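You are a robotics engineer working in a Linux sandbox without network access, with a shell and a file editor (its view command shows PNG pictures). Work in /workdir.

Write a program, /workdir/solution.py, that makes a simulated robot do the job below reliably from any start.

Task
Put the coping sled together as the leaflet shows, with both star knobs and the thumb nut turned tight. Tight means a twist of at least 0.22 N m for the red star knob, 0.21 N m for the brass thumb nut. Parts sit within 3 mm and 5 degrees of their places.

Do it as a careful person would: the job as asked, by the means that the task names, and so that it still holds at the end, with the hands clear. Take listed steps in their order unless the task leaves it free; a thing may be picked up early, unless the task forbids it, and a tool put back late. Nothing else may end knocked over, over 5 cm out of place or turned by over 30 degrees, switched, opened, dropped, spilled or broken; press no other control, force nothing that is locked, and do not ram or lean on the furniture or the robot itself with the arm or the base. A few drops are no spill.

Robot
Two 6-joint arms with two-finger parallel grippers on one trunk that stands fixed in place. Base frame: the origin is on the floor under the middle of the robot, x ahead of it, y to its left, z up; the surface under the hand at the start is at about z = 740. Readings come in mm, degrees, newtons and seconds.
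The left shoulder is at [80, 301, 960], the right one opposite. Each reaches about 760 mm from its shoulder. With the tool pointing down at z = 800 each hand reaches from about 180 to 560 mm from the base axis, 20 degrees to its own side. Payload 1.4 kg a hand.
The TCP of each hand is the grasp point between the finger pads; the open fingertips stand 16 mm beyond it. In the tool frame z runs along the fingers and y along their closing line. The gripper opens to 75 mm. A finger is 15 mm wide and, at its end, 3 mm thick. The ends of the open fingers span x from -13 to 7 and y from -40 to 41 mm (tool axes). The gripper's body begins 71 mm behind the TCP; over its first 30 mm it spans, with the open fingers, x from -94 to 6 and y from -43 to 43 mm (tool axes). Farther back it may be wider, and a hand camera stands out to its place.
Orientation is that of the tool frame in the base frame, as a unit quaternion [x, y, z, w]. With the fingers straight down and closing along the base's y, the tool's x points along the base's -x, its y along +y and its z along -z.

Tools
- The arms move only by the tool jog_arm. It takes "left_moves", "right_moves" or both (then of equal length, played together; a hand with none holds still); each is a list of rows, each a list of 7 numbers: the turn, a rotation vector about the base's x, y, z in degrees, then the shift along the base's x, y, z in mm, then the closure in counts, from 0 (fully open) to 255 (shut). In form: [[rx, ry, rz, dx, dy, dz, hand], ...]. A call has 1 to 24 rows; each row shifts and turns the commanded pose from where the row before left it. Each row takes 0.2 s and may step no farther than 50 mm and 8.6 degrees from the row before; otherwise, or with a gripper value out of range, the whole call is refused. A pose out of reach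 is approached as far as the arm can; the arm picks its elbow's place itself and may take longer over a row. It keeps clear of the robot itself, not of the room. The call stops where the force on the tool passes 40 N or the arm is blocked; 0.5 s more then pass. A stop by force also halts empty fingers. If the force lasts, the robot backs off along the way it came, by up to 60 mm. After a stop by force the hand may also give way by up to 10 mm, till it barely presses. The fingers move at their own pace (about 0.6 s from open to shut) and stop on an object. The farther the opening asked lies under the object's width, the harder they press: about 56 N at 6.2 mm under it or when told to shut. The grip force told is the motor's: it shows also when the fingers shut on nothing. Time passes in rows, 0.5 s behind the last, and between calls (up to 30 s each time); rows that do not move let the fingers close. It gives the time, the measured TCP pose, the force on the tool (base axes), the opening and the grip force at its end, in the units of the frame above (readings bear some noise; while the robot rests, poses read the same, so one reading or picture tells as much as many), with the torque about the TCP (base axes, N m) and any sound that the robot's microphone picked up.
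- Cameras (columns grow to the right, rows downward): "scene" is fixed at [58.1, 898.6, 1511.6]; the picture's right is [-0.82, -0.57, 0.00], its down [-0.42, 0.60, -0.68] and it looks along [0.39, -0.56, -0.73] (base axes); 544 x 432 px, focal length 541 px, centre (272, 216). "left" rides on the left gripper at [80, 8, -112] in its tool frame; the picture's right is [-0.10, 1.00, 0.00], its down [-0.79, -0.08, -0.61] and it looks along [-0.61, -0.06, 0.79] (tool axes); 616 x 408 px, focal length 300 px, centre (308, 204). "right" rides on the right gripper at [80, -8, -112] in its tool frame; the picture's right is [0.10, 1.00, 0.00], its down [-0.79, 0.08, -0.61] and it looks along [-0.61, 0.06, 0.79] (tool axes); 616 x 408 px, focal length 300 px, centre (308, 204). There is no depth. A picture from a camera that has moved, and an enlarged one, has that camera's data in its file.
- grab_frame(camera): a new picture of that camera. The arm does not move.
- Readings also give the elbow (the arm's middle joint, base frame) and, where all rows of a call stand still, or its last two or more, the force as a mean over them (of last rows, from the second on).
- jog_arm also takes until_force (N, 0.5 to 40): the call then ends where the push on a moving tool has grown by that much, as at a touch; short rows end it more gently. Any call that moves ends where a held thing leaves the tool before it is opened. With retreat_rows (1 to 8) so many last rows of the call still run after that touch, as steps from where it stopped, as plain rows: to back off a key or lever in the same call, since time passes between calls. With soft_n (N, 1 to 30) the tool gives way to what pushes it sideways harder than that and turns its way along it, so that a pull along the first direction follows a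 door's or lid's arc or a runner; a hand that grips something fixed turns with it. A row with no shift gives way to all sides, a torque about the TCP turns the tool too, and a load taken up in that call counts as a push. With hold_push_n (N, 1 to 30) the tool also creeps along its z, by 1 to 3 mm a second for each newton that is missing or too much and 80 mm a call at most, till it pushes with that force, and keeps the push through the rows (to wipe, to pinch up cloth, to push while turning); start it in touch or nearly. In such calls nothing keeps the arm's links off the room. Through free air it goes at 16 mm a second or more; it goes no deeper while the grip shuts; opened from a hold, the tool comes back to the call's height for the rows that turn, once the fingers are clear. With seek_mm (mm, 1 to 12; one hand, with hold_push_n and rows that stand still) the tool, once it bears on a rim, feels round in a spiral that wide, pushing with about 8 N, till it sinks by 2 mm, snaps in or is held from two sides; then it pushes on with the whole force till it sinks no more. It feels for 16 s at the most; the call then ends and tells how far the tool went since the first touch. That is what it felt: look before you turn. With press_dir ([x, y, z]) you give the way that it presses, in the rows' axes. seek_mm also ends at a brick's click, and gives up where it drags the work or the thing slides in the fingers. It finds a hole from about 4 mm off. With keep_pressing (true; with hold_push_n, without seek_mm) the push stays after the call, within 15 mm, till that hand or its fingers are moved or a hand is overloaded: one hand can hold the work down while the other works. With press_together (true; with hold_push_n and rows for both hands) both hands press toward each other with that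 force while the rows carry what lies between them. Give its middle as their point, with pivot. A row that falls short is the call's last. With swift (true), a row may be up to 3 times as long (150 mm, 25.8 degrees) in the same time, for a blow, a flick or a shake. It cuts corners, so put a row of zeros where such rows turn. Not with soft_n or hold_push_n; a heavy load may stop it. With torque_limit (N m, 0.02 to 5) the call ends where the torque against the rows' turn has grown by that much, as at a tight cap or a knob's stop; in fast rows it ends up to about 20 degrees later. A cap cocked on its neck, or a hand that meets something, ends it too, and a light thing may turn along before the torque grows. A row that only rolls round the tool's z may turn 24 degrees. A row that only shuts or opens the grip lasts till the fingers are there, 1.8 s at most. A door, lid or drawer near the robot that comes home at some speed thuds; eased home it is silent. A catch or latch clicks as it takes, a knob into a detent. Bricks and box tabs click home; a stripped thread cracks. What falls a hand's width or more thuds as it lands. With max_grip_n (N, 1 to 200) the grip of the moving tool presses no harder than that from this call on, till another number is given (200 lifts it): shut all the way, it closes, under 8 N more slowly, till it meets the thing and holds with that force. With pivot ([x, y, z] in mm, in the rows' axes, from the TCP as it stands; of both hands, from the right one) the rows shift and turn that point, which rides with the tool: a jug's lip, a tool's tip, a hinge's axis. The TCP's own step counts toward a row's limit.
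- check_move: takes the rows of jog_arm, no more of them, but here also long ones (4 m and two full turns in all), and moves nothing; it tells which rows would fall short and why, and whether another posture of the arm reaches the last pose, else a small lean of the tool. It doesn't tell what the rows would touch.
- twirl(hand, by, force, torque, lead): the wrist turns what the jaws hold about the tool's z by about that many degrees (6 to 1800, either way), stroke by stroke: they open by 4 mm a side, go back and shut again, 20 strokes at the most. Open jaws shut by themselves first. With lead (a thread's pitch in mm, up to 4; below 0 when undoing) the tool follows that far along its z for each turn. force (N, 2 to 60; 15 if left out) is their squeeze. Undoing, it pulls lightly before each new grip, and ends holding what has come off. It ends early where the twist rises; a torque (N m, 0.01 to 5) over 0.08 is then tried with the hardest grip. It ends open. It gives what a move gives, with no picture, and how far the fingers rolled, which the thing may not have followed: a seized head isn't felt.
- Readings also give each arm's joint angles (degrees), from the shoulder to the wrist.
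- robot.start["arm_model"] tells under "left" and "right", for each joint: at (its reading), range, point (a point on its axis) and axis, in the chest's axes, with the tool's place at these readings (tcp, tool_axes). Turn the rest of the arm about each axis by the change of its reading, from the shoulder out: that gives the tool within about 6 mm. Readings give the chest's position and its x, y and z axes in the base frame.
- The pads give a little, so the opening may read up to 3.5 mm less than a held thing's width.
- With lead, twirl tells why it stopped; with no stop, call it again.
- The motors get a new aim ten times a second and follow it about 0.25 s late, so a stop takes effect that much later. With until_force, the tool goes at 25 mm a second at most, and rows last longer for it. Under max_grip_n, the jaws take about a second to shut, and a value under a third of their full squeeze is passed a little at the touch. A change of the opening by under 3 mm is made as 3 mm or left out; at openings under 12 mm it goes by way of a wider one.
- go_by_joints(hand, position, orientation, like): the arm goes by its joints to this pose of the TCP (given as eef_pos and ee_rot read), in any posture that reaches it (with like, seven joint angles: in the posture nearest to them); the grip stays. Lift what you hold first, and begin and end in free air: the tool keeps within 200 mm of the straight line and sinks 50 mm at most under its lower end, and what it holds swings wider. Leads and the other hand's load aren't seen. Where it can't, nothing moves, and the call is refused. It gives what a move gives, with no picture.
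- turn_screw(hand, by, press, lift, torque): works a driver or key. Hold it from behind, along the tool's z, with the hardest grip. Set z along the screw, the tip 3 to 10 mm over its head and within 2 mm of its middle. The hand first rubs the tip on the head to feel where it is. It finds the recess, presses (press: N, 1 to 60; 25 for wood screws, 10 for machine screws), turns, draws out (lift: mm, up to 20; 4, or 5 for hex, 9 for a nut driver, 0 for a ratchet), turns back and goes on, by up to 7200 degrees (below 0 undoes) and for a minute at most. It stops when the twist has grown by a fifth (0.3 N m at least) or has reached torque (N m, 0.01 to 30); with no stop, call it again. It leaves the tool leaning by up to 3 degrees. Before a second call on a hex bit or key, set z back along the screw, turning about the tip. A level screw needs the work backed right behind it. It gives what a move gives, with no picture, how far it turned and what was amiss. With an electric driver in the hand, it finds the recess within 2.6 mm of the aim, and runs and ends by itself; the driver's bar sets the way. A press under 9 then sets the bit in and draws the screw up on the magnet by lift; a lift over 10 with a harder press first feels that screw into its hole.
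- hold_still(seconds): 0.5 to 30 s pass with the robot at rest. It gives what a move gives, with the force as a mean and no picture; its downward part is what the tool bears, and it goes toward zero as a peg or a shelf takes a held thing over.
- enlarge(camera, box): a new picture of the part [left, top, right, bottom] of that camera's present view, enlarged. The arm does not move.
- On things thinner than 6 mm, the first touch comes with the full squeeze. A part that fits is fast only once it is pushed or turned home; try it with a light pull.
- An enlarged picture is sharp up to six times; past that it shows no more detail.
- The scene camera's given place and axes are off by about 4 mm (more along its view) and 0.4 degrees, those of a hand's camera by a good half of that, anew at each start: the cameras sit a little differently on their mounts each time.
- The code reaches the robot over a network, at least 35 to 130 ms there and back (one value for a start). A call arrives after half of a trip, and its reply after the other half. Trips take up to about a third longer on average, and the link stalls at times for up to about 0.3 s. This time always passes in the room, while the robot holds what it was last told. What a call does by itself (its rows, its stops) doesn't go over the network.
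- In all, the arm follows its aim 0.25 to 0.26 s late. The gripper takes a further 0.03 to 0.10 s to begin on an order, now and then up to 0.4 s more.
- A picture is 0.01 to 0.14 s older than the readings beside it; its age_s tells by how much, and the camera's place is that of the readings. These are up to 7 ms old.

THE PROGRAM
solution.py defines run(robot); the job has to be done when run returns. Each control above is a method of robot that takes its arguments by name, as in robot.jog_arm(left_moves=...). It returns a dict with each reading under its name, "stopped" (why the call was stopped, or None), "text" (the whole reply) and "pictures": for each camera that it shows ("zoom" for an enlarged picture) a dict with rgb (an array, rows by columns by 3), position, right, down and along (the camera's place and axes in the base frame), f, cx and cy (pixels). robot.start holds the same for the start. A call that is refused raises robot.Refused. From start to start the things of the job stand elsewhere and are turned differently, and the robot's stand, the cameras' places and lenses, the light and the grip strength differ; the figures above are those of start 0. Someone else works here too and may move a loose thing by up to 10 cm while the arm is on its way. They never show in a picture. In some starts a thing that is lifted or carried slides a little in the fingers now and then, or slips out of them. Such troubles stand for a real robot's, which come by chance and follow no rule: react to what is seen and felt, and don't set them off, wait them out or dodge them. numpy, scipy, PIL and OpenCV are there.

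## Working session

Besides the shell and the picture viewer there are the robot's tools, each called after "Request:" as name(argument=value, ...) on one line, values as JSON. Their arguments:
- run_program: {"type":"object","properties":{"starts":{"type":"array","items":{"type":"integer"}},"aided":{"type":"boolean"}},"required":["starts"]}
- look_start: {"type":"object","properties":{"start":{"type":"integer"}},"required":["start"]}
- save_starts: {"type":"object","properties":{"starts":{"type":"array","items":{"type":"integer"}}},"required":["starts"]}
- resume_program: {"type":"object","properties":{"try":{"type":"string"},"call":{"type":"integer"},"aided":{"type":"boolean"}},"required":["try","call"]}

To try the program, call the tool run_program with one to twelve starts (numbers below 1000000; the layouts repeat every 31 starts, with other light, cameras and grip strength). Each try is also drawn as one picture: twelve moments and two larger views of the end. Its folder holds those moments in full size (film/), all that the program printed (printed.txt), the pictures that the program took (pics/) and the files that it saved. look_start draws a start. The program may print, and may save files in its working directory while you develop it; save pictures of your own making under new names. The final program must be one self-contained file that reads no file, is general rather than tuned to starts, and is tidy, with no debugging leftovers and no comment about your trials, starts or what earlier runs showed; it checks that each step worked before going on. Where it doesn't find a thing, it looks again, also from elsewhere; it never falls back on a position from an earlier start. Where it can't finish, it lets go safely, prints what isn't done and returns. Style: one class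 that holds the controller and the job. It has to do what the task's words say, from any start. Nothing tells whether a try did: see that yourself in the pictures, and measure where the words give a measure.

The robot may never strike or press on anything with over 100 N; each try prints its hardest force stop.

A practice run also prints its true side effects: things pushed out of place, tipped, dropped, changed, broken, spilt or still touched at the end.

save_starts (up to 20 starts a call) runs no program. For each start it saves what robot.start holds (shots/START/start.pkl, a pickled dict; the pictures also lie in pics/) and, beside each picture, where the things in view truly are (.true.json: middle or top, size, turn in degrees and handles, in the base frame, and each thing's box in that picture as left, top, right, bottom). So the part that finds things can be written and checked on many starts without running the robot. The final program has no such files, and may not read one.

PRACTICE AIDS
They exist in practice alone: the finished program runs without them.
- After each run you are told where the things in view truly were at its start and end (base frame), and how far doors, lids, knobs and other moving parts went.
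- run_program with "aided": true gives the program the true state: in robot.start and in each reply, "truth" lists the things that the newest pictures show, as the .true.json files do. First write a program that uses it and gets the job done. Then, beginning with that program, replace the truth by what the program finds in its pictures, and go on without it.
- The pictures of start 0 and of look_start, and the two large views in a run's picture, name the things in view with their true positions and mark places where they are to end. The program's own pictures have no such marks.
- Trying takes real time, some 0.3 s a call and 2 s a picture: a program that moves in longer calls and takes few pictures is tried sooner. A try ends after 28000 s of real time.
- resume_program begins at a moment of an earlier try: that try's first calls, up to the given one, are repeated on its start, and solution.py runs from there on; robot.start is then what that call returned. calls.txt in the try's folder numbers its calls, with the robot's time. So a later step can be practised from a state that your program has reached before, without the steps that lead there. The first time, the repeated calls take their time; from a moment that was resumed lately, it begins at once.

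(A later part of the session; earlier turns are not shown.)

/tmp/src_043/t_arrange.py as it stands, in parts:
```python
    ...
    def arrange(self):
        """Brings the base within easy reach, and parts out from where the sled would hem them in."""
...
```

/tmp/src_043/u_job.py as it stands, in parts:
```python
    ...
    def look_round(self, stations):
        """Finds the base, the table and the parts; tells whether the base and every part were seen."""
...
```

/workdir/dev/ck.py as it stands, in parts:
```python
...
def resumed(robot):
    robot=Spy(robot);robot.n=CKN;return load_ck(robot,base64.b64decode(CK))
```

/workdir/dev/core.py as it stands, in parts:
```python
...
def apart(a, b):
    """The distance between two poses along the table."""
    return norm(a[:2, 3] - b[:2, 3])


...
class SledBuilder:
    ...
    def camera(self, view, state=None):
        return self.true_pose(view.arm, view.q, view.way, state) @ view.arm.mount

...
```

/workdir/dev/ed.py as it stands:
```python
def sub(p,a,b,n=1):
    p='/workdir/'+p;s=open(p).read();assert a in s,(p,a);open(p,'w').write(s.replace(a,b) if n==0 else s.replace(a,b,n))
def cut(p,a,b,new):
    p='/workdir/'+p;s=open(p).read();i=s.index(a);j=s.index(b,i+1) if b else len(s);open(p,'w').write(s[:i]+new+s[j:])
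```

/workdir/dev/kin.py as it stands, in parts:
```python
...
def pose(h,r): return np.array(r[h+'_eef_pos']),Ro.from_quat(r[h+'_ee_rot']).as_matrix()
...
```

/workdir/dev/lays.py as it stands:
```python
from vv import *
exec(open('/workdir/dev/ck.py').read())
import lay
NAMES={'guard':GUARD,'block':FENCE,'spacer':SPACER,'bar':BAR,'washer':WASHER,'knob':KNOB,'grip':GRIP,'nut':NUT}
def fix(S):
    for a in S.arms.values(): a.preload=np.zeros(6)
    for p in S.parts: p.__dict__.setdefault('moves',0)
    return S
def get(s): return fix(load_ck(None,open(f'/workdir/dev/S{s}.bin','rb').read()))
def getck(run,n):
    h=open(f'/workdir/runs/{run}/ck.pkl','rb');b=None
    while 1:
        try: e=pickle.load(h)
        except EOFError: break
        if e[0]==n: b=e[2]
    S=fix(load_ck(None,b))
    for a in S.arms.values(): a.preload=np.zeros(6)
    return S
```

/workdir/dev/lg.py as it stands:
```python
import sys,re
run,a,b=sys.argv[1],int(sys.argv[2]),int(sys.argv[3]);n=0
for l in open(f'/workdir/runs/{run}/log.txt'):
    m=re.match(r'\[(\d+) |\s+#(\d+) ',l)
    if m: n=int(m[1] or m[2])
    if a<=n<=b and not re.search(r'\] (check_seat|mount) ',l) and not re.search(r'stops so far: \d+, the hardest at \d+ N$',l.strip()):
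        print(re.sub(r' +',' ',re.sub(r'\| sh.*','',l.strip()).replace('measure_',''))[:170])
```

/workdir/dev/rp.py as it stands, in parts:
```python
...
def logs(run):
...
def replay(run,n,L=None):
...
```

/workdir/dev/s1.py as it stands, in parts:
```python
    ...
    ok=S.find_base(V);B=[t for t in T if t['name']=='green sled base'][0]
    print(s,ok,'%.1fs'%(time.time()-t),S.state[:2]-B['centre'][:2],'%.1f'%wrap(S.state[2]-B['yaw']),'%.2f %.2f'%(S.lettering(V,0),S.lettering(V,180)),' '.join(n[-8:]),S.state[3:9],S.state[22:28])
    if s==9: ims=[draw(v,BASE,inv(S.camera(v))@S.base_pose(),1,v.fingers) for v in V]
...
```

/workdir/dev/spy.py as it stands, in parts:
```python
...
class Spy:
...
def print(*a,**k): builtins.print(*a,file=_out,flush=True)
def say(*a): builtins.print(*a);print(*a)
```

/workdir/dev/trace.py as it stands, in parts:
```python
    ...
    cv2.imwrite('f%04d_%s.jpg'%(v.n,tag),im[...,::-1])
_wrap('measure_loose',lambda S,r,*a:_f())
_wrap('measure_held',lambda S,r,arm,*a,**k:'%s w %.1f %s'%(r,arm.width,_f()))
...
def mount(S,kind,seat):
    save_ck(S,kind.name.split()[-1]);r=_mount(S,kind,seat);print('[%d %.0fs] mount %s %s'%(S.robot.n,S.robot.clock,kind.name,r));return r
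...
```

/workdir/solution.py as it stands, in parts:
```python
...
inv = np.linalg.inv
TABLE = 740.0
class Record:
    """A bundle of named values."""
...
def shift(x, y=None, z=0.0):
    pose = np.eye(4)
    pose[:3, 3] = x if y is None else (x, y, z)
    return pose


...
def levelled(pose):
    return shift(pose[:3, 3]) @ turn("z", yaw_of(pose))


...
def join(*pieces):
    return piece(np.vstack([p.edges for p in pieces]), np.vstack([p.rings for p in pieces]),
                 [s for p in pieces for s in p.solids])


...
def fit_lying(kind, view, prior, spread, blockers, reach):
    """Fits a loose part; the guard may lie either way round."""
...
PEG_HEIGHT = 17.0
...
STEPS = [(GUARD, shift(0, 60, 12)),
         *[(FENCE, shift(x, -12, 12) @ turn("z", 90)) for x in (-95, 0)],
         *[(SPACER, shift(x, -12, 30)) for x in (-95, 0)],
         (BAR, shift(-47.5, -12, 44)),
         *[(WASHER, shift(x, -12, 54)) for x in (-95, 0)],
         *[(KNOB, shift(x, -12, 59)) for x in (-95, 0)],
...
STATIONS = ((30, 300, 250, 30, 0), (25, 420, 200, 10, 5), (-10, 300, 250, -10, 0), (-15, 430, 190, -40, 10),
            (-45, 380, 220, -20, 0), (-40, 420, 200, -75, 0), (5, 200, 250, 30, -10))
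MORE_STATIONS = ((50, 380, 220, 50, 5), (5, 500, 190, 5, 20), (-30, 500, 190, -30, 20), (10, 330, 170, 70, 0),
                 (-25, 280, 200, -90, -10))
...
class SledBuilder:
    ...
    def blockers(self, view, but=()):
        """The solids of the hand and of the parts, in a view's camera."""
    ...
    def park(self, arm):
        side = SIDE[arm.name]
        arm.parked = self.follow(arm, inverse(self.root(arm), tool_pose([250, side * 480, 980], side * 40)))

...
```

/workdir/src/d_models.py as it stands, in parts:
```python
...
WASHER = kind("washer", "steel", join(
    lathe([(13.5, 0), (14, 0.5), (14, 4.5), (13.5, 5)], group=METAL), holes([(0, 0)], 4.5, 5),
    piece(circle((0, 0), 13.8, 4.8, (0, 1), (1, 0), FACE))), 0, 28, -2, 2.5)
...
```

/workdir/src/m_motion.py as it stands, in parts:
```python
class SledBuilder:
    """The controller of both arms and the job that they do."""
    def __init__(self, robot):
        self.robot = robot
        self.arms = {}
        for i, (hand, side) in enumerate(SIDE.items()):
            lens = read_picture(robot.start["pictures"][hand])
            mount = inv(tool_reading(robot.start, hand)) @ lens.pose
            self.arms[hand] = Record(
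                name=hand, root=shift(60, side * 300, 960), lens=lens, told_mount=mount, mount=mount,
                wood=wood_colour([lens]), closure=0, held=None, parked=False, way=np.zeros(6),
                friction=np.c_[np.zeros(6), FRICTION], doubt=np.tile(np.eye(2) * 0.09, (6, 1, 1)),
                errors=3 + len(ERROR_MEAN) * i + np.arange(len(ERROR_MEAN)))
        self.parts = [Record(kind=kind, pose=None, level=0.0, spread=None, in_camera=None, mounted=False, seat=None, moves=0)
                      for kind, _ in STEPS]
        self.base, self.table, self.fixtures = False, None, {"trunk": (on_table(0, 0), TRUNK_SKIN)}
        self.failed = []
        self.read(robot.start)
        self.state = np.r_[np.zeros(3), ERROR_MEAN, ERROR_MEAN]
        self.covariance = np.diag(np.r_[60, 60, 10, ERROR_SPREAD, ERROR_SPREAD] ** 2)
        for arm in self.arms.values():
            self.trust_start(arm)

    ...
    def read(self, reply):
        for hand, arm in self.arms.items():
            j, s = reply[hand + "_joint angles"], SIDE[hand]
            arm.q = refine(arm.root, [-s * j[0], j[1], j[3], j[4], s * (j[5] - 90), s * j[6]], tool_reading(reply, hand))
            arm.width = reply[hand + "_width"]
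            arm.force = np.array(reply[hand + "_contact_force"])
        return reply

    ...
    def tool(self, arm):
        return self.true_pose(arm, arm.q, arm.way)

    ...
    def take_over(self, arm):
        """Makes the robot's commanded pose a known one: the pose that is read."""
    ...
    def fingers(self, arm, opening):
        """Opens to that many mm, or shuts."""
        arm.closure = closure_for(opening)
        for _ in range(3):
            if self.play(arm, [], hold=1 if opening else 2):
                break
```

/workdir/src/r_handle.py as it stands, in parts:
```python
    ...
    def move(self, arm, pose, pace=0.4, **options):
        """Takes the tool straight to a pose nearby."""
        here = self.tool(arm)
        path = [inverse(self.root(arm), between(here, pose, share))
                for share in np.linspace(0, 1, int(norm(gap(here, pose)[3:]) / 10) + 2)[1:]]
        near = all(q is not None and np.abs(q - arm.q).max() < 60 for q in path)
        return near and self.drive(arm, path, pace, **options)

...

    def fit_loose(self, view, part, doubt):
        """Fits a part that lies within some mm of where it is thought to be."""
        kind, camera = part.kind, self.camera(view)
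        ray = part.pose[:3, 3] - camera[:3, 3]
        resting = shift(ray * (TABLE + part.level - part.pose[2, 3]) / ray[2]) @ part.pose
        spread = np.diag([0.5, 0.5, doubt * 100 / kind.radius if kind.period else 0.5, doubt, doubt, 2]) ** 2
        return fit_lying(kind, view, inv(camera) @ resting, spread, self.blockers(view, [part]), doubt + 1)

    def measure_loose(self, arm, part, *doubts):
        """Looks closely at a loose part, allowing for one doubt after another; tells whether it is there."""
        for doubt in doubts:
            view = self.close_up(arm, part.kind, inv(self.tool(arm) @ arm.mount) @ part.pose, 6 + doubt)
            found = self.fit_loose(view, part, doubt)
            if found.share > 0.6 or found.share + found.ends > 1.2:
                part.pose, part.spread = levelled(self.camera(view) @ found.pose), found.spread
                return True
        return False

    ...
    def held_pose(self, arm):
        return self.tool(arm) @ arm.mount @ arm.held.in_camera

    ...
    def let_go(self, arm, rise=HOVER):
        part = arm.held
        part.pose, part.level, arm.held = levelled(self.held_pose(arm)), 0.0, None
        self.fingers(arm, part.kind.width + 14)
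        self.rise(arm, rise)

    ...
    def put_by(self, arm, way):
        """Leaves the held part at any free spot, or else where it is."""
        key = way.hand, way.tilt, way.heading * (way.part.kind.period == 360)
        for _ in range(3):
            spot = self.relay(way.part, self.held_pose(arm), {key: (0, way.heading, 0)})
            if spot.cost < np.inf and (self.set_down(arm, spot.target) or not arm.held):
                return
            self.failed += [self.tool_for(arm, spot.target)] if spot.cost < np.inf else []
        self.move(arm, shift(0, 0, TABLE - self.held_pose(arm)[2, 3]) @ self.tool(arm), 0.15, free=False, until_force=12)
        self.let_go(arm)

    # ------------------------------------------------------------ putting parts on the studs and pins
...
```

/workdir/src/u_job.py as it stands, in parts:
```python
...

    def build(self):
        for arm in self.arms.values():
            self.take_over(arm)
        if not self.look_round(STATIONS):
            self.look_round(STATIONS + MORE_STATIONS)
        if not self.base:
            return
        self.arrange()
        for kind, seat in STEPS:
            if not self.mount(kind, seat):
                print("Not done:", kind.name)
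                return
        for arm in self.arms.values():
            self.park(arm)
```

```bash
cd /workdir && python3 dev/lg.py 043_start66 298 312 | cut -c1-150; cat > /tmp/a.py <<'E'
from rp import *
import re
np.set_printoptions(precision=1,suppress=True,linewidth=200)
for run in ('043_start66','043_start41','043_start73'):
  L=logs(run);T=open(f'/workdir/runs/{run}/log.txt').read().split('\n')
  i=[k for k,l in enumerate(T) if 'choose washer' in l][0]
  ns=[int(re.match(r'\[(\d+)',l)[1]) for l in T[i:i+6] if 'measure_loose' in l]
  for n in ns:
    for level in (17,10,0):
        S,v=replay(run,n,L);a=v.arm
        p=min([p for p in S.parts if p.kind is WASHER and p.pose is not None and not p.mounted],key=lambda p:apart(p.pose,S.tool(a)))
        p.level=level;f=S.fit_loose(v,p,3);print(run,n,level,'%.2f %.2f'%(f.share,f.ends),(S.camera(v)@f.pose)[:3,3])
E
dev/py /tmp/a.py
```

```text
[298 333s] inspect [-0.1 -0.1 -0. -0.2 0.7 0.6] sh 0.96/0.81 n 106 d [-0.1 -0.1 -0. -0.2 0.7 0.6]
[298 333s] choose washer r t15 c9.9 relay
True [ [ 581. -186. 758.] 0 h 0 to [ 350. -100. 740.] 0
[302 354s] loose sh 1.00/0.96 n 48 d [-0.1 -0.1 0. -1.6 -0.1 2.4]
[304 358s] loose sh 1.00/0.94 n 33 d [-0.2 0. 0. -1.7 1.4 1.9]
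[307 361s] held True w 26.6 sh 1.00/0.98 n 22 d [-1.2 0.1 0. -0.9 -0.6 0.2]
[309 363s] held True w 26.6 sh 1.00/1.00 n 34 d [-0.1 -0.1 0. -0.2 -0. 0.1]
[309 363s] take True
[311 366s] held True w 26.6 sh 1.00/1.00 n 34 d [-0.1 -0.1 0. -0.1 -0. 0.1]
043_start66 302 17 1.00 0.96 [ 580.3 -189.7  759.4]
043_start66 302 10 0.98 0.97 [ 582.5 -189.7  756.5]
043_start66 302 0 0.42 0.45 [ 588.4 -189.8  747.4]
043_start66 304 17 1.00 0.96 [ 580.6 -188.2  759.2]
043_start66 304 10 0.91 0.82 [ 585.  -187.7  755.5]
043_start66 304 0 0.51 0.53 [ 598.  -186.5  744.6]
043_start41 364 17 1.00 0.97 [ 424.9 -265.1  758. ]
043_start41 364 10 1.00 0.97 [ 425.3 -263.   755.2]
043_start41 364 0 0.81 0.75 [ 425.9 -259.2  749.9]
043_start41 366 17 1.00 1.00 [ 425.1 -264.3  756.8]
043_start41 366 10 1.00 0.97 [ 425.5 -262.2  754.7]
043_start41 366 0 0.40 0.41 [ 429.  -250.7  743.7]
043_start73 351 17 1.00 1.00 [538.6 -60.2 756.7]
043_start73 351 10 1.00 1.00 [540.8 -61.5 754.9]
043_start73 351 0 0.73 0.66 [548.3 -65.7 748.7]
043_start73 353 17 1.00 1.00 [539.4 -60.  756.5]
043_start73 353 10 1.00 1.00 [541.6 -61.3 755.2]
043_start73 353 0 0.33 0.37 [565.8 -73.  742.4]
```

```bash
cd /workdir && python3 - <<'E'
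import sys; sys.path.insert(0,'dev')
from ed import sub,cut
r='src/r_handle.py'
cut(r,'    def fit_loose(self','    def measure_loose(self','''    def fit_loose(self, view, part, doubt):
        """Fits a part that lies within some mm of where it is thought to be; a washer may be on its peg or off it."""
        kind, camera, best = part.kind, self.camera(view), Record(share=-1.0)
        ray = part.pose[:3, 3] - camera[:3, 3]
        spread = np.diag([0.5, 0.5, doubt * 100 / kind.radius if kind.period else 0.5, doubt, doubt, 2]) ** 2
        for level in (part.level, 0.0, PEG_HEIGHT) if kind is WASHER else (part.level,):
            resting = shift(ray * (TABLE + level - part.pose[2, 3]) / ray[2]) @ part.pose
            found = fit_lying(kind, view, inv(camera) @ resting, spread, self.blockers(view, [part]), doubt + 1)
            if found.share > best.share + 0.15:
                best = Record(**vars(found), level=level)
        return best

''')
sub(r,"part.pose, part.spread = levelled(self.camera(view) @ found.pose), found.spread","part.pose, part.spread, part.level = levelled(self.camera(view) @ found.pose), found.spread, found.level")
sub(r,'''        self.move(arm, shift(0, 0, TABLE - self.held_pose(arm)[2, 3]) @ self.tool(arm), 0.15, free=False, until_force=12)
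        self.let_go(arm)
''','''        self.lay_down(arm)

    def lay_down(self, arm):
        """Lowers the held part onto whatever is under it, and lets go."""
        self.move(arm, shift(0, 0, TABLE - self.held_pose(arm)[2, 3]) @ self.tool(arm), 0.15, free=False, until_force=12)
        self.let_go(arm)
''')
u='src/u_job.py'
cut(u,'    def build(self',None,'''    def assemble(self):
        """Goes through the steps that are left, as long as each of them works."""
        for arm in self.arms.values():
            self.take_over(arm)
        if not self.look_round(STATIONS):
            self.look_round(STATIONS + MORE_STATIONS)
        if self.base and len(self.steps) == len(STEPS):
            self.arrange()
        while self.base and self.steps and self.mount(*self.steps[0]):
            self.steps.pop(0)

    def withdraw(self):
        """Lets go of everything and takes the hands clear."""
        for arm in self.arms.values():
            if not arm.parked:
                self.take_over(arm)
                if arm.held:
                    with suppress(InterruptedError):
                        self.lay_down(arm)
                arm.held = None
                self.fingers(arm, min(arm.width + 14, 75))
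                self.park(arm)

    def build(self):
        """Does the job, taking it up again after a fault, and reports how far it got."""
        for _ in range(3):
            try:
                try:
                    self.assemble()
                finally:
                    self.withdraw()
                break
            except Exception as fault:
                print("Interrupted:", repr(fault))
        print("Not done: " + ", ".join(kind.name for kind, _ in self.steps) if self.steps else "The sled is put together.")


def run(robot):
    SledBuilder(robot).build()
''')
sub('src/m_motion.py','        self.failed = []\n','        self.steps, self.failed = list(STEPS), []\n')
import os
os.rename('src/t_arrange.py','src/t_arrange.py')
E
ls src; cat > dev/t22.py <<'E'
import traceback
def _loud(name):
    f=getattr(SledBuilder,name)
    def g(S):
        try: return f(S)
        except Exception: say(traceback.format_exc());raise
    setattr(SledBuilder,name,g)
_loud('assemble');_loud('withdraw')
def run(robot):
    if 'CK' in globals():
        S=resumed(robot);S.read(S.robot.hold_still(seconds=.5));S.steps=STEPS[sum(p.mounted for p in S.parts):]
        for arm in S.arms.values(): S.take_over(arm)
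        while S.steps and S.mount(*S.steps[0]): S.steps.pop(0)
        S.withdraw()
    else:
        S=SledBuilder(Spy(robot));S.build()
    say('mounted',sum(p.mounted for p in S.parts),'left',len(S.steps),'cpu',round(_time.process_time()))
E
python3 dev/build.py dev/spy.py dev/ck.py dev/trace.py dev/t22.py && python3 -m py_compile solution.py && echo built; dev/py dev/p2.py 0 2>&1 | tail -5 | cut -c1-200
```

```text
a_geom.py
b_shape.py
c_vis.py
d_models.py
m_motion.py
n_sight.py
o_plan.py
p_survey.py
q_grasp.py
r_handle.py
s_screw.py
t_arrange.py
u_job.py
built
2 [586.  45. 281.] 79s gu:l15*:9 SLIDE(-80,140,-0) | gu:l15:5 bl:l15:3 bl:l35k-15:12 sp:l15:3 sp:r15*:9 sp:l15:3 ba:l15:2 wa:l35:8 wa:r15*:8 wa:l15:2 kn:l25:4(l15/210) kn:r35*:14 kn:l15:2(l15/210) gr:
5 [385. 149. 189.] 37s | FAIL-guard@False bl:l15:3 bl:l5:7 sp:l15:3 sp:l35:9 ba:l15:3 wa:l15:2 wa:l15:2 kn:l15:2(l15/210) kn:r15*:8 kn:l15:2(l15/210) gr:r25:8 nu:r25:6(l15/216)
8 [491.  20. 263.] 56s SLIDE(-80,20,-0) | gu:l15k42:12 bl:l15:3 bl:l15:5 sp:l15:3 sp:r15:3 ba:l15:2 wa:l35:9 wa:r15:2 kn:r25:9(l15/216) kn:r35:8(l15/216) gr:r15:2 nu:r15:3(l15/210)
10 [489. -39. 264.] 85s | bl:l15*:28 gu:l15*:21 gu:r35:13 bl:l15:3 bl:r15:4 sp:l15:4 sp:r15:3 ba:l15:6 wa:r15*:9 wa:l15:3 wa:r15:3 kn:l15:3(l15/198) kn:r15:3(r15/192) gr:r15:3 nu:r15:3(r15/216)
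13 [511.  44. 272.] 63s gu:l15*:8 SLIDE(-40,20,0) | gu:l15:6 bl:l15:3 bl:l45k-30:20 sp:l35:9 sp:r25:8 ba:l15:2 wa:r15*:12 wa:l25:4 wa:r25:8 kn:r25*:12 kn:l25:4(l15/210) kn:r35:11(l15/216) gr:r15:3 nu:
```

```bash
cd /workdir && cat dev/p2.py
```

```text
"""virtual executor: plans only. usage: p2.py half [seed]"""
from lays import *
import sys
def virtual(S):
    out=[]
    def carry(way,seat=None):
        out.append('%s:%s%d%s%s:%.0f'%(way.part.kind.name.split()[-1][:2],way.hand[0],way.tilt,'k%d'%way.skew if way.skew else '','' if way.seated else '*',way.cost))
        way.part.moves+=1;way.part.pose=way.target;way.part.level=0;return True
    def slide(goal):
        d=gap(S.base_pose(),goal);out.append('SLIDE(%.0f,%.0f,%.0f)'%(d[3],d[4],d[2]));S.state[:3]=*goal[:2,3],yaw_of(goal);return True
    def check(part,seat): part.mounted=True;part.seat=seat;return True
    def screw(part,seat):
        k=S.plan_strokes(part,seat);out[-1]+='(%s)'%(k and '%s%d/%d'%(k.arm.name[0],k.tilt,k.start-k.end));return k is not None
    S.carry,S.slide_base,S.check_seat,S.screw_down,S.look_round=carry,slide,check,screw,lambda *a:0
    S.failed=[];S.arrange();out.append('|')
    for kind,seat in STEPS:
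        if not S.mount(kind,seat):
            p=next(p for p in S.parts if p.kind is kind and not p.mounted)
            out.append('FAIL-%s@%s'%(kind.name.split()[-1],p.pose is not None and (p.pose[:2,3].round(),S.spans(p.pose[:3,3]).min().round())));check(p,seat);p.pose=np.eye(4)
    return ' '.join(out)
def shake(S,seed):
    R=np.random.default_rng(seed)
    for p in S.parts:
        if p.kind is WASHER: continue
        for _ in range(30):
            q=shift(*R.uniform(-80,80,2))@p.pose@turn('z',R.uniform(0,360));o=apply(q,p.kind.skin)
            if S.inside_table(o)>10 and S.spans(q[:3,3]).min()<690 and not S.behind_leaflet(q[:3,3]) and cKDTree(S.obstacles([p])[:,:2]).query(o[:,:2])[0].min()>18: p.pose=q;break
if __name__=='__main__':
  for s in sorted(RUNS)[int(sys.argv[1])::2]:
    S=get(s)
    if len(sys.argv)>2: shake(S,int(sys.argv[2])+s)
    t=time.time();b=S.state[:3].round();r=virtual(S);print(s,b,'%.0fs'%(time.time()-t),r,flush=True)
```

Request:
run_program(starts=[71,68,94,97,101,105,64,62,67,69,77,63])

```text
start 71: the program ran to its end; ended at 1844 s after 1225 calls; force stops 0; side effects: none; picture: runs/045_start71/film.png
truly, at the start (base frame, mm): green sled base middle [552.0, 105.0, 787.0], turned -84.0 degrees; cherry fence block middle [540.0, 328.0, 749.0], turned 59.0 degrees; black spacer middle [483.0, -260.0, 747.0], turned -96.0 degrees; thick steel washer middle [503.0, -92.0, 759.0], turned -55.0 degrees; cherry fence block middle [432.0, -5.0, 749.0], turned 179.0 degrees; black spacer middle [397.0, -130.0, 747.0], turned -47.0 degrees; thick steel washer middle [538.0, -141.0, 759.0], turned -55.0 degrees; blue clamp bar middle [503.0, 498.0, 745.0], turned 58.0 degrees; walnut grip middle [777.0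, -162.0, 775.0], turned -140.0 degrees; orange chip guard middle [412.0, 213.0, 761.0], turned -107.0 degrees; red star knob middle [371.0, -42.0, 752.0], turned -79.0 degrees; red star knob middle [713.0, -235.0, 752.0], turned 77.0 degrees; brass thumb nut middle [427.0, -234.0, 748.0], turned -132.0 degrees
truly, at the end (base frame, mm): green sled base middle [455.0, 161.0, 787.0], turned -85.0 degrees; cherry fence block middle [434.0, 254.0, 761.0], turned 95.0 degrees; black spacer middle [443.0, 160.0, 777.0], turned -94.0 degrees; cherry fence block middle [443.0, 159.0, 761.0], turned 95.0 degrees; thick steel washer middle [443.0, 160.0, 796.0], turned -12.0 degrees; blue clamp bar middle [438.0, 208.0, 789.0], turned -85.0 degrees; walnut grip middle [443.0, 82.0, 787.0], turned -92.0 degrees; orange chip guard middle [516.0, 167.0, 773.0], turned -85.0 degrees; red star knob middle [435.0, 254.0, 811.0], turned -68.0 degrees; red star knob middle [443.0, 160.0, 811.0], turned 54.0 degrees; brass thumb nut middle [442.0, 81.0, 830.0], turned 152.0 degrees
mounted 12 left 0 cpu 236

start 68: the program ran to its end; ended at 1783 s after 1156 calls; force stops 0; side effects: none; picture: runs/045_start68/film.png
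truly, at the start (base frame, mm): green sled base middle [560.0, 114.0, 787.0], turned -86.0 degrees; cherry fence block middle [428.0, 308.0, 749.0], turned -77.0 degrees; black spacer middle [379.0, -225.0, 747.0], turned 140.0 degrees; thick steel washer middle [495.0, -64.0, 759.0], turned -97.0 degrees; cherry fence block middle [452.0, 390.0, 749.0], turned -94.0 degrees; black spacer middle [376.0, 12.0, 747.0], turned 171.0 degrees; thick steel washer middle [488.0, -123.0, 759.0], turned -97.0 degrees; blue clamp bar middle [426.0, 493.0, 745.0], turned 75.0 degrees; walnut grip middle [506.0, -252.0, 775.0], turned -9.0 degrees; orange chip guard middle [620.0, 375.0, 761.0], turned -118.0 degrees; red star knob middle [384.0, -304.0, 752.0], turned 92.0 degrees; red star knob middle [443.0, -231.0, 752.0], turned 172.0 degrees; brass thumb nut middle [647.0, -112.0, 748.0], turned 39.0 degrees; peg board middle [491.0, -94.0, 751.0], turned -97.0 degrees; red rosette middle [315.0, -810.0, 753.0], turned 180.0 degrees
truly, at the end (base frame, mm): green sled base middle [470.0, 151.0, 787.0], turned -90.0 degrees; cherry fence block middle [459.0, 246.0, 761.0], turned -90.0 degrees; black spacer middle [458.0, 151.0, 777.0], turned 138.0 degrees; thick steel washer middle [458.0, 246.0, 796.0], turned 12.0 degrees; cherry fence block middle [458.0, 151.0, 761.0], turned -90.0 degrees; thick steel washer middle [458.0, 150.0, 796.0], turned -129.0 degrees; blue clamp bar middle [458.0, 199.0, 789.0], turned -91.0 degrees; walnut grip middle [449.0, 73.0, 787.0], turned 98.0 degrees; orange chip guard middle [531.0, 151.0, 773.0], turned -90.0 degrees; red star knob middle [459.0, 246.0, 811.0], turned 178.0 degrees; red star knob middle [458.0, 151.0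, 811.0], turned -144.0 degrees; brass thumb nut middle [450.0, 73.0, 830.0], turned 45.0 degrees; red rosette middle [315.0, -810.0, 753.0], turned 180.0 degrees; notched maple strip middle [245.0, -830.0, 749.0], turned -90.0 degrees; notched maple strip middle [200.0, -830.0, 749.0], turned -90.0 degrees; notched maple strip middle [155.0, -830.0, 749.0], turned -89.0 degrees
mounted 12 left 0 cpu 201

start 94: the program ran to its end; ended at 1655 s after 1071 calls; force stops 0; side effects: none; picture: runs/045_start94/film.png
truly, at the start (base frame, mm): green sled base middle [431.0, 152.0, 787.0], turned -33.0 degrees; cherry fence block middle [297.0, 389.0, 749.0], turned -10.0 degrees; black spacer middle [407.0, -238.0, 747.0], turned 31.0 degrees; thick steel washer middle [370.0, -51.0, 759.0], turned -93.0 degrees; cherry fence block middle [393.0, 434.0, 749.0], turned 73.0 degrees; black spacer middle [537.0, -14.0, 747.0], turned -97.0 degrees; thick steel washer middle [367.0, -111.0, 759.0], turned -93.0 degrees; blue clamp bar middle [397.0, 547.0, 745.0], turned -45.0 degrees; walnut grip middle [297.0, -210.0, 775.0], turned 72.0 degrees; orange chip guard middle [500.0, 432.0, 761.0], turned 102.0 degrees; red star knob middle [615.0, -148.0, 752.0], turned 31.0 degrees; red star knob middle [304.0, -107.0, 752.0], turned 74.0 degrees; brass thumb nut middle [521.0, -95.0, 748.0], turned -39.0 degrees; peg board middle [368.0, -81.0, 751.0], turned -93.0 degrees; leaflet middle [694.0, 184.0, 873.0], turned -90.0 degrees; red rosette middle [215.0, -760.0, 753.0], turned 180.0 degrees
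truly, at the end (base frame, mm): green sled base middle [438.0, 142.0, 787.0], turned -33.0 degrees; cherry fence block middle [432.0, 132.0, 761.0], turned -34.0 degrees; black spacer middle [432.0, 132.0, 777.0], turned -122.0 degrees; cherry fence block middle [352.0, 184.0, 761.0], turned 146.0 degrees; thick steel washer middle [431.0, 132.0, 796.0], turned -94.0 degrees; blue clamp bar middle [392.0, 158.0, 789.0], turned -34.0 degrees; walnut grip middle [492.0, 82.0, 787.0], turned 116.0 degrees; orange chip guard middle [472.0, 193.0, 773.0], turned -33.0 degrees; red star knob middle [431.0, 132.0, 811.0], turned 117.0 degrees; brass thumb nut middle [492.0, 82.0, 830.0], turned -97.0 degrees; red rosette middle [215.0, -760.0, 753.0], turned 180.0 degrees; notched maple strip middle [145.0, -780.0, 749.0], turned -90.0 degrees; notched maple strip middle [100.0, -780.0, 749.0], turned -90.0 degrees; notched maple strip middle [55.0, -780.0, 749.0], turned -89.0 degrees
mounted 12 left 0 cpu 162

start 97: the program ran to its end; ended at 1723 s after 1065 calls; force stops 0; side effects: none; picture: runs/045_start97/film.png
truly, at the start (base frame, mm): green sled base middle [504.0, 78.0, 787.0], turned -109.0 degrees; cherry fence block middle [347.0, 251.0, 749.0], turned 173.0 degrees; black spacer middle [357.0, -105.0, 747.0], turned -65.0 degrees; thick steel washer middle [585.0, -126.0, 759.0], turned -96.0 degrees; cherry fence block middle [456.0, 289.0, 749.0], turned -31.0 degrees; black spacer middle [339.0, 44.0, 747.0], turned -18.0 degrees; thick steel washer middle [579.0, -185.0, 759.0], turned -96.0 degrees; blue clamp bar middle [396.0, 416.0, 745.0], turned -18.0 degrees; walnut grip middle [513.0, -199.0, 775.0], turned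 -99.0 degrees; orange chip guard middle [612.0, 412.0, 761.0], turned 61.0 degrees; red star knob middle [609.0, -290.0, 752.0], turned 125.0 degrees; red star knob middle [418.0, -113.0, 752.0], turned -116.0 degrees; brass thumb nut middle [411.0, -210.0, 748.0], turned 23.0 degrees
truly, at the end (base frame, mm): green sled base middle [427.0, 81.0, 787.0], turned -99.0 degrees; cherry fence block middle [414.0, 82.0, 761.0], turned 81.0 degrees; black spacer middle [430.0, 176.0, 777.0], turned -71.0 degrees; thick steel washer middle [414.0, 83.0, 796.0], turned -61.0 degrees; cherry fence block middle [429.0, 176.0, 761.0], turned -99.0 degrees; black spacer middle [415.0, 82.0, 777.0], turned -87.0 degrees; thick steel washer middle [430.0, 176.0, 796.0], turned -112.0 degrees; blue clamp bar middle [422.0, 129.0, 789.0], turned -99.0 degrees; walnut grip middle [395.0, 7.0, 787.0], turned -51.0 degrees; orange chip guard middle [487.0, 71.0, 773.0], turned -99.0 degrees; red star knob middle [415.0, 82.0, 811.0], turned 115.0 degrees; red star knob middle [430.0, 176.0, 811.0], turned -61.0 degrees; brass thumb nut middle [395.0, 7.0, 830.0], turned -10.0 degrees; red rosette middle [265.0, -860.0, 753.0], turned 180.0 degrees
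mounted 12 left 0 cpu 181

start 101: the program ran to its end; ended at 675 s after 466 calls; force stops 0; side effects: none; picture: runs/045_start101/film.png
truly, at the start (base frame, mm): green sled base middle [489.0, 16.0, 787.0], turned -97.0 degrees; cherry fence block middle [429.0, 220.0, 749.0], turned -88.0 degrees; black spacer middle [292.0, 123.0, 747.0], turned 54.0 degrees; thick steel washer middle [496.0, -165.0, 759.0], turned -67.0 degrees; cherry fence block middle [317.0, 273.0, 749.0], turned -92.0 degrees; black spacer middle [441.0, -361.0, 747.0], turned 107.0 degrees; thick steel washer middle [519.0, -220.0, 759.0], turned -67.0 degrees; blue clamp bar middle [370.0, 453.0, 745.0], turned -85.0 degrees; walnut grip middle [379.0, -215.0, 775.0], turned 77.0 degrees; orange chip guard middle [499.0, 400.0, 761.0], turned -123.0 degrees; red star knob middle [663.0, -236.0, 752.0], turned 83.0 degrees; red star knob middle [506.0, -428.0, 752.0], turned 160.0 degrees; brass thumb nut middle [323.0, -167.0, 748.0], turned -170.0 degrees; peg board middle [508.0, -193.0, 751.0], turned -67.0 degrees; leaflet middle [697.0, 52.0, 873.0], turned -90.0 degrees
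truly, at the end (base frame, mm): green sled base middle [411.0, 39.0, 787.0], turned -97.0 degrees; cherry fence block middle [412.0, 135.0, 761.0], turned -97.0 degrees; black spacer middle [411.0, 135.0, 777.0], turned 55.0 degrees; thick steel washer middle [506.0, -175.0, 758.0], turned -70.0 degrees; cherry fence block middle [399.0, 40.0, 761.0], turned -97.0 degrees; thick steel washer middle [412.0, 135.0, 796.0], turned 29.0 degrees; blue clamp bar middle [405.0, 88.0, 789.0], turned 83.0 degrees; walnut grip middle [379.0, -215.0, 775.0], turned 77.0 degrees; orange chip guard middle [472.0, 31.0, 773.0], turned -97.0 degrees; red star knob middle [663.0, -236.0, 752.0], turned 83.0 degrees; red star knob middle [506.0, -428.0, 752.0], turned 160.0 degrees; brass thumb nut middle [323.0, -167.0, 748.0], turned -170.0 degrees; peg board middle [508.0, -193.0, 751.0], turned -68.0 degrees
truly, parts that move: third cupboard door turns from 0 (shut) to 105 (open) degrees: 0 at the start, 0 to 0 on the way, 0 at the end
mounted 7 left 5 cpu 200

start 105: the program ran to its end; ended at 1827 s after 1200 calls; force stops 0; side effects: none; picture: runs/045_start105/film.png
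truly, at the start (base frame, mm): green sled base middle [442.0, 99.0, 787.0], turned 99.0 degrees; cherry fence block middle [401.0, 324.0, 749.0], turned 2.0 degrees; black spacer middle [407.0, -78.0, 747.0], turned 172.0 degrees; thick steel washer middle [476.0, -144.0, 759.0], turned -87.0 degrees; cherry fence block middle [594.0, 92.0, 749.0], turned 3.0 degrees; black spacer middle [666.0, -241.0, 747.0], turned -46.0 degrees; thick steel washer middle [480.0, -204.0, 759.0], turned -87.0 degrees; blue clamp bar middle [523.0, 472.0, 745.0], turned 25.0 degrees; walnut grip middle [471.0, -354.0, 775.0], turned 138.0 degrees; orange chip guard middle [623.0, 353.0, 761.0], turned -21.0 degrees; red star knob middle [578.0, -78.0, 752.0], turned -73.0 degrees; red star knob middle [563.0, -155.0, 752.0], turned -20.0 degrees; brass thumb nut middle [565.0, -221.0, 748.0], turned 167.0 degrees; peg board middle [478.0, -174.0, 751.0], turned -87.0 degrees
truly, at the end (base frame, mm): green sled base middle [441.0, 95.0, 787.0], turned 99.0 degrees; cherry fence block middle [468.0, 3.0, 761.0], turned 99.0 degrees; cherry fence block middle [453.0, 97.0, 761.0], turned 99.0 degrees; blue clamp bar middle [460.0, 49.0, 789.0], turned -81.0 degrees; walnut grip middle [448.0, 176.0, 787.0], turned -27.0 degrees; orange chip guard middle [380.0, 86.0, 773.0], turned 99.0 degrees; red star knob middle [453.0, 97.0, 811.0], turned -58.0 degrees; red star knob middle [468.0, 3.0, 811.0], turned -73.0 degrees; brass thumb nut middle [449.0, 175.0, 830.0], turned -112.0 degrees; red rosette middle [265.0, -860.0, 753.0], turned 180.0 degrees
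mounted 12 left 0 cpu 202

start 64: the program ran to its end; ended at 1868 s after 1169 calls; force stops 0; side effects: none; picture: runs/045_start64/film.png
truly, at the start (base frame, mm): green sled base middle [582.0, 43.0, 787.0], turned -79.0 degrees; cherry fence block middle [668.0, 374.0, 749.0], turned -47.0 degrees; black spacer middle [419.0, -274.0, 747.0], turned -130.0 degrees; thick steel washer middle [450.0, -156.0, 759.0], turned -89.0 degrees; cherry fence block middle [379.0, 93.0, 749.0], turned 166.0 degrees; black spacer middle [446.0, -43.0, 747.0], turned 153.0 degrees; thick steel washer middle [451.0, -216.0, 759.0], turned -89.0 degrees; blue clamp bar middle [500.0, 464.0, 745.0], turned -134.0 degrees; walnut grip middle [518.0, -156.0, 775.0], turned -171.0 degrees; orange chip guard middle [482.0, 274.0, 761.0], turned -15.0 degrees; red star knob middle [676.0, -292.0, 752.0], turned -139.0 degrees; red star knob middle [379.0, -165.0, 752.0], turned 162.0 degrees; brass thumb nut middle [634.0, -140.0, 748.0], turned -100.0 degrees; peg board middle [450.0, -186.0, 751.0], turned -89.0 degrees
truly, at the end (base frame, mm): green sled base middle [485.0, 168.0, 787.0], turned -80.0 degrees; cherry fence block middle [473.0, 165.0, 761.0], turned -80.0 degrees; black spacer middle [473.0, 166.0, 777.0], turned -104.0 degrees; thick steel washer middle [456.0, 259.0, 796.0], turned -97.0 degrees; cherry fence block middle [456.0, 259.0, 761.0], turned -80.0 degrees; thick steel washer middle [473.0, 166.0, 796.0], turned -51.0 degrees; blue clamp bar middle [464.0, 212.0, 789.0], turned 100.0 degrees; walnut grip middle [479.0, 88.0, 787.0], turned -158.0 degrees; orange chip guard middle [545.0, 179.0, 773.0], turned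 -80.0 degrees; red star knob middle [473.0, 166.0, 811.0], turned -151.0 degrees; red star knob middle [456.0, 259.0, 811.0], turned 136.0 degrees; brass thumb nut middle [479.0, 87.0, 830.0], turned -122.0 degrees; peg board middle [448.0, -186.0, 751.0], turned -90.0 degrees
truly, parts that move: third cupboard door turns from 0 (shut) to 105 (open) degrees: 0 at the start, 0 to 0 on the way, 0 at the end
mounted 12 left 0 cpu 211

start 62: the program ran to its end; ended at 1651 s after 1049 calls; force stops 0; side effects: none; picture: runs/045_start62/film.png
truly, at the start (base frame, mm): green sled base middle [435.0, 268.0, 787.0], turned -92.0 degrees; cherry fence block middle [485.0, 508.0, 749.0], turned -10.0 degrees; black spacer middle [454.0, -141.0, 747.0], turned 162.0 degrees; thick steel washer middle [412.0, 23.0, 759.0], turned -86.0 degrees; cherry fence block middle [351.0, 458.0, 749.0], turned -98.0 degrees; black spacer middle [376.0, 94.0, 747.0], turned 131.0 degrees; thick steel washer middle [417.0, -37.0, 759.0], turned -86.0 degrees; blue clamp bar middle [371.0, 634.0, 745.0], turned -143.0 degrees; walnut grip middle [292.0, 158.0, 775.0], turned 109.0 degrees; orange chip guard middle [623.0, 531.0, 761.0], turned -170.0 degrees; red star knob middle [317.0, 285.0, 752.0], turned -7.0 degrees; red star knob middle [490.0, 84.0, 752.0], turned 45.0 degrees; brass thumb nut middle [677.0, -15.0, 748.0], turned 57.0 degrees; peg board middle [414.0, -7.0, 751.0], turned -86.0 degrees; leaflet middle [665.0, 239.0, 873.0], turned -88.0 degrees
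truly, at the end (base frame, mm): green sled base middle [432.0, 269.0, 787.0], turned -92.0 degrees; cherry fence block middle [420.0, 269.0, 761.0], turned -92.0 degrees; black spacer middle [420.0, 269.0, 777.0], turned -87.0 degrees; thick steel washer middle [424.0, 364.0, 796.0], turned 4.0 degrees; cherry fence block middle [423.0, 365.0, 761.0], turned -92.0 degrees; thick steel washer middle [420.0, 270.0, 796.0], turned -52.0 degrees; blue clamp bar middle [421.0, 318.0, 789.0], turned -93.0 degrees; walnut grip middle [409.0, 192.0, 787.0], turned -177.0 degrees; orange chip guard middle [493.0, 267.0, 773.0], turned -92.0 degrees; red star knob middle [420.0, 270.0, 811.0], turned -66.0 degrees; red star knob middle [423.0, 364.0, 811.0], turned 22.0 degrees; brass thumb nut middle [409.0, 192.0, 830.0], turned -11.0 degrees; red rosette middle [215.0, -710.0, 753.0], turned 180.0 degrees; notched maple strip middle [145.0, -730.0, 749.0], turned -90.0 degrees; notched maple strip middle [100.0, -730.0, 749.0], turned -90.0 degrees; notched maple strip middle [55.0, -730.0, 749.0], turned -89.0 degrees
mounted 12 left 0 cpu 158

start 67: the program ran to its end; ended at 1702 s after 1097 calls; force stops 0; side effects: none; picture: runs/045_start67/film.png
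truly, at the start (base frame, mm): green sled base middle [386.0, 148.0, 787.0], turned -172.0 degrees; cherry fence block middle [454.0, 339.0, 749.0], turned 38.0 degrees; black spacer middle [447.0, -207.0, 747.0], turned -23.0 degrees; thick steel washer middle [282.0, -3.0, 759.0], turned -89.0 degrees; cherry fence block middle [290.0, 277.0, 749.0], turned -97.0 degrees; black spacer middle [368.0, -73.0, 747.0], turned -124.0 degrees; thick steel washer middle [282.0, -63.0, 759.0], turned -89.0 degrees; blue clamp bar middle [392.0, 488.0, 745.0], turned -60.0 degrees; walnut grip middle [250.0, -276.0, 775.0], turned -80.0 degrees; orange chip guard middle [268.0, 454.0, 761.0], turned -95.0 degrees; red star knob middle [420.0, -63.0, 752.0], turned -91.0 degrees; red star knob middle [436.0, -362.0, 752.0], turned -172.0 degrees; brass thumb nut middle [519.0, -230.0, 748.0], turned 179.0 degrees; peg board middle [282.0, -33.0, 751.0], turned -89.0 degrees; leaflet middle [644.0, 84.0, 873.0], turned -90.0 degrees
truly, at the end (base frame, mm): green sled base middle [391.0, 151.0, 787.0], turned -177.0 degrees; cherry fence block middle [485.0, 168.0, 761.0], turned 3.0 degrees; black spacer middle [390.0, 163.0, 777.0], turned -80.0 degrees; thick steel washer middle [389.0, 163.0, 796.0], turned -74.0 degrees; cherry fence block middle [390.0, 163.0, 761.0], turned -177.0 degrees; thick steel washer middle [484.0, 169.0, 796.0], turned -24.0 degrees; blue clamp bar middle [438.0, 166.0, 789.0], turned 3.0 degrees; walnut grip middle [312.0, 167.0, 787.0], turned -95.0 degrees; orange chip guard middle [394.0, 89.0, 773.0], turned -177.0 degrees; red star knob middle [485.0, 168.0, 811.0], turned -90.0 degrees; red star knob middle [390.0, 163.0, 811.0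], turned 173.0 degrees; brass thumb nut middle [312.0, 166.0, 830.0], turned -137.0 degrees
mounted 12 left 0 cpu 170

start 69: the program ran to its end; ended at 1632 s after 1047 calls; force stops 0; side effects: none; picture: runs/045_start69/film.png
truly, at the start (base frame, mm): green sled base middle [457.0, 202.0, 787.0], turned -93.0 degrees; cherry fence block middle [314.0, 394.0, 749.0], turned 84.0 degrees; black spacer middle [299.0, 244.0, 747.0], turned 174.0 degrees; thick steel washer middle [474.0, -4.0, 759.0], turned -107.0 degrees; cherry fence block middle [453.0, 531.0, 749.0], turned 165.0 degrees; black spacer middle [307.0, -12.0, 747.0], turned -17.0 degrees; thick steel washer middle [456.0, -62.0, 759.0], turned -107.0 degrees; blue clamp bar middle [334.0, 571.0, 745.0], turned -142.0 degrees; walnut grip middle [307.0, 120.0, 775.0], turned 116.0 degrees; orange chip guard middle [481.0, 400.0, 761.0], turned 170.0 degrees; red star knob middle [621.0, -159.0, 752.0], turned -45.0 degrees; red star knob middle [583.0, -65.0, 752.0], turned -53.0 degrees; brass thumb nut middle [412.0, -178.0, 748.0], turned 166.0 degrees; red rosette middle [215.0, -710.0, 753.0], turned -180.0 degrees; peg board middle [465.0, -33.0, 751.0], turned -107.0 degrees; leaflet middle [688.0, 201.0, 873.0], turned -88.0 degrees
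truly, at the end (base frame, mm): green sled base middle [468.0, 195.0, 787.0], turned -94.0 degrees; cherry fence block middle [456.0, 195.0, 761.0], turned 86.0 degrees; black spacer middle [456.0, 195.0, 777.0], turned -115.0 degrees; thick steel washer middle [463.0, 290.0, 796.0], turned -78.0 degrees; cherry fence block middle [463.0, 290.0, 761.0], turned 86.0 degrees; thick steel washer middle [457.0, 196.0, 796.0], turned -130.0 degrees; blue clamp bar middle [459.0, 242.0, 789.0], turned 86.0 degrees; walnut grip middle [443.0, 118.0, 787.0], turned -160.0 degrees; orange chip guard middle [530.0, 190.0, 773.0], turned -94.0 degrees; red star knob middle [462.0, 290.0, 811.0], turned -66.0 degrees; red star knob middle [456.0, 195.0, 811.0], turned -158.0 degrees; brass thumb nut middle [443.0, 118.0, 830.0], turned 107.0 degrees; red rosette middle [215.0, -710.0, 753.0], turned -180.0 degrees; notched maple strip middle [145.0, -730.0, 749.0], turned -90.0 degrees; notched maple strip middle [100.0, -730.0, 749.0], turned -90.0 degrees; notched maple strip middle [55.0, -730.0, 749.0], turned -89.0 degrees
mounted 12 left 0 cpu 161

start 77: the program ran to its end; ended at 1618 s after 1038 calls; force stops 0; side effects: none; picture: runs/045_start77/film.png
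truly, at the start (base frame, mm): green sled base middle [456.0, 262.0, 787.0], turned -81.0 degrees; cherry fence block middle [302.0, 207.0, 749.0], turned 24.0 degrees; black spacer middle [334.0, -30.0, 747.0], turned 47.0 degrees; thick steel washer middle [535.0, 62.0, 759.0], turned -86.0 degrees; cherry fence block middle [350.0, 485.0, 749.0], turned 111.0 degrees; black spacer middle [462.0, 95.0, 747.0], turned -161.0 degrees; thick steel washer middle [539.0, 2.0, 759.0], turned -86.0 degrees; blue clamp bar middle [373.0, 625.0, 745.0], turned 72.0 degrees; walnut grip middle [272.0, 109.0, 775.0], turned -17.0 degrees; orange chip guard middle [537.0, 514.0, 761.0], turned -9.0 degrees; red star knob middle [463.0, 31.0, 752.0], turned -53.0 degrees; red star knob middle [689.0, -65.0, 752.0], turned -67.0 degrees; brass thumb nut middle [461.0, -60.0, 748.0], turned 143.0 degrees; leaflet middle [683.0, 224.0, 873.0], turned -89.0 degrees; peg board middle [537.0, 32.0, 751.0], turned -86.0 degrees
truly, at the end (base frame, mm): green sled base middle [458.0, 263.0, 787.0], turned -84.0 degrees; cherry fence block middle [446.0, 262.0, 761.0], turned 96.0 degrees; thick steel washer middle [437.0, 357.0, 796.0], turned -35.0 degrees; cherry fence block middle [437.0, 357.0, 761.0], turned 96.0 degrees; black spacer middle [446.0, 262.0, 777.0], turned -108.0 degrees; thick steel washer middle [446.0, 262.0, 796.0], turned -140.0 degrees; blue clamp bar middle [442.0, 309.0, 789.0], turned -85.0 degrees; walnut grip middle [446.0, 184.0, 787.0], turned 63.0 degrees; orange chip guard middle [519.0, 270.0, 773.0], turned -84.0 degrees; red star knob middle [437.0, 357.0, 811.0], turned -95.0 degrees; red star knob middle [446.0, 262.0, 811.0], turned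 -68.0 degrees; brass thumb nut middle [446.0, 184.0, 830.0], turned 151.0 degrees; red rosette middle [215.0, -710.0, 753.0], turned 180.0 degrees; notched maple strip middle [145.0, -730.0, 749.0], turned -90.0 degrees; notched maple strip middle [100.0, -730.0, 749.0], turned -90.0 degrees; notched maple strip middle [55.0, -730.0, 749.0], turned -89.0 degrees
mounted 12 left 0 cpu 156

start 63: the program ran to its end; ended at 1706 s after 1049 calls; force stops 0; side effects: none; picture: runs/045_start63/film.png
truly, at the start (base frame, mm): green sled base middle [431.0, 152.0, 787.0], turned -33.0 degrees; cherry fence block middle [297.0, 389.0, 749.0], turned -10.0 degrees; black spacer middle [407.0, -238.0, 747.0], turned 31.0 degrees; thick steel washer middle [370.0, -51.0, 759.0], turned -93.0 degrees; cherry fence block middle [393.0, 434.0, 749.0], turned 73.0 degrees; black spacer middle [537.0, -14.0, 747.0], turned -97.0 degrees; thick steel washer middle [367.0, -111.0, 759.0], turned -93.0 degrees; blue clamp bar middle [397.0, 547.0, 745.0], turned -45.0 degrees; walnut grip middle [297.0, -210.0, 775.0], turned 72.0 degrees; orange chip guard middle [500.0, 432.0, 761.0], turned 102.0 degrees; red star knob middle [615.0, -148.0, 752.0], turned 31.0 degrees; red star knob middle [304.0, -107.0, 752.0], turned 74.0 degrees; brass thumb nut middle [521.0, -95.0, 748.0], turned -39.0 degrees; peg board middle [368.0, -81.0, 751.0], turned -93.0 degrees; leaflet middle [694.0, 184.0, 873.0], turned -90.0 degrees
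truly, at the end (base frame, mm): green sled base middle [436.0, 141.0, 787.0], turned -34.0 degrees; cherry fence block middle [429.0, 132.0, 761.0], turned -34.0 degrees; cherry fence block middle [350.0, 184.0, 761.0], turned 146.0 degrees; thick steel washer middle [429.0, 131.0, 796.0], turned -97.0 degrees; blue clamp bar middle [390.0, 157.0, 789.0], turned -35.0 degrees; walnut grip middle [490.0, 81.0, 787.0], turned 114.0 degrees; orange chip guard middle [471.0, 192.0, 773.0], turned -34.0 degrees; red star knob middle [429.0, 131.0, 811.0], turned 85.0 degrees; red star knob middle [351.0, 184.0, 811.0], turned 179.0 degrees; brass thumb nut middle [490.0, 81.0, 830.0], turned -76.0 degrees; red rosette middle [215.0, -760.0, 753.0], turned 180.0 degrees; notched maple strip middle [145.0, -780.0, 749.0], turned -90.0 degrees; notched maple strip middle [100.0, -780.0, 749.0], turned -90.0 degrees; notched maple strip middle [55.0, -780.0, 749.0], turned -89.0 degrees; notched maple strip middle [10.0, -780.0, 749.0], turned -90.0 degrees
mounted 12 left 0 cpu 160
```

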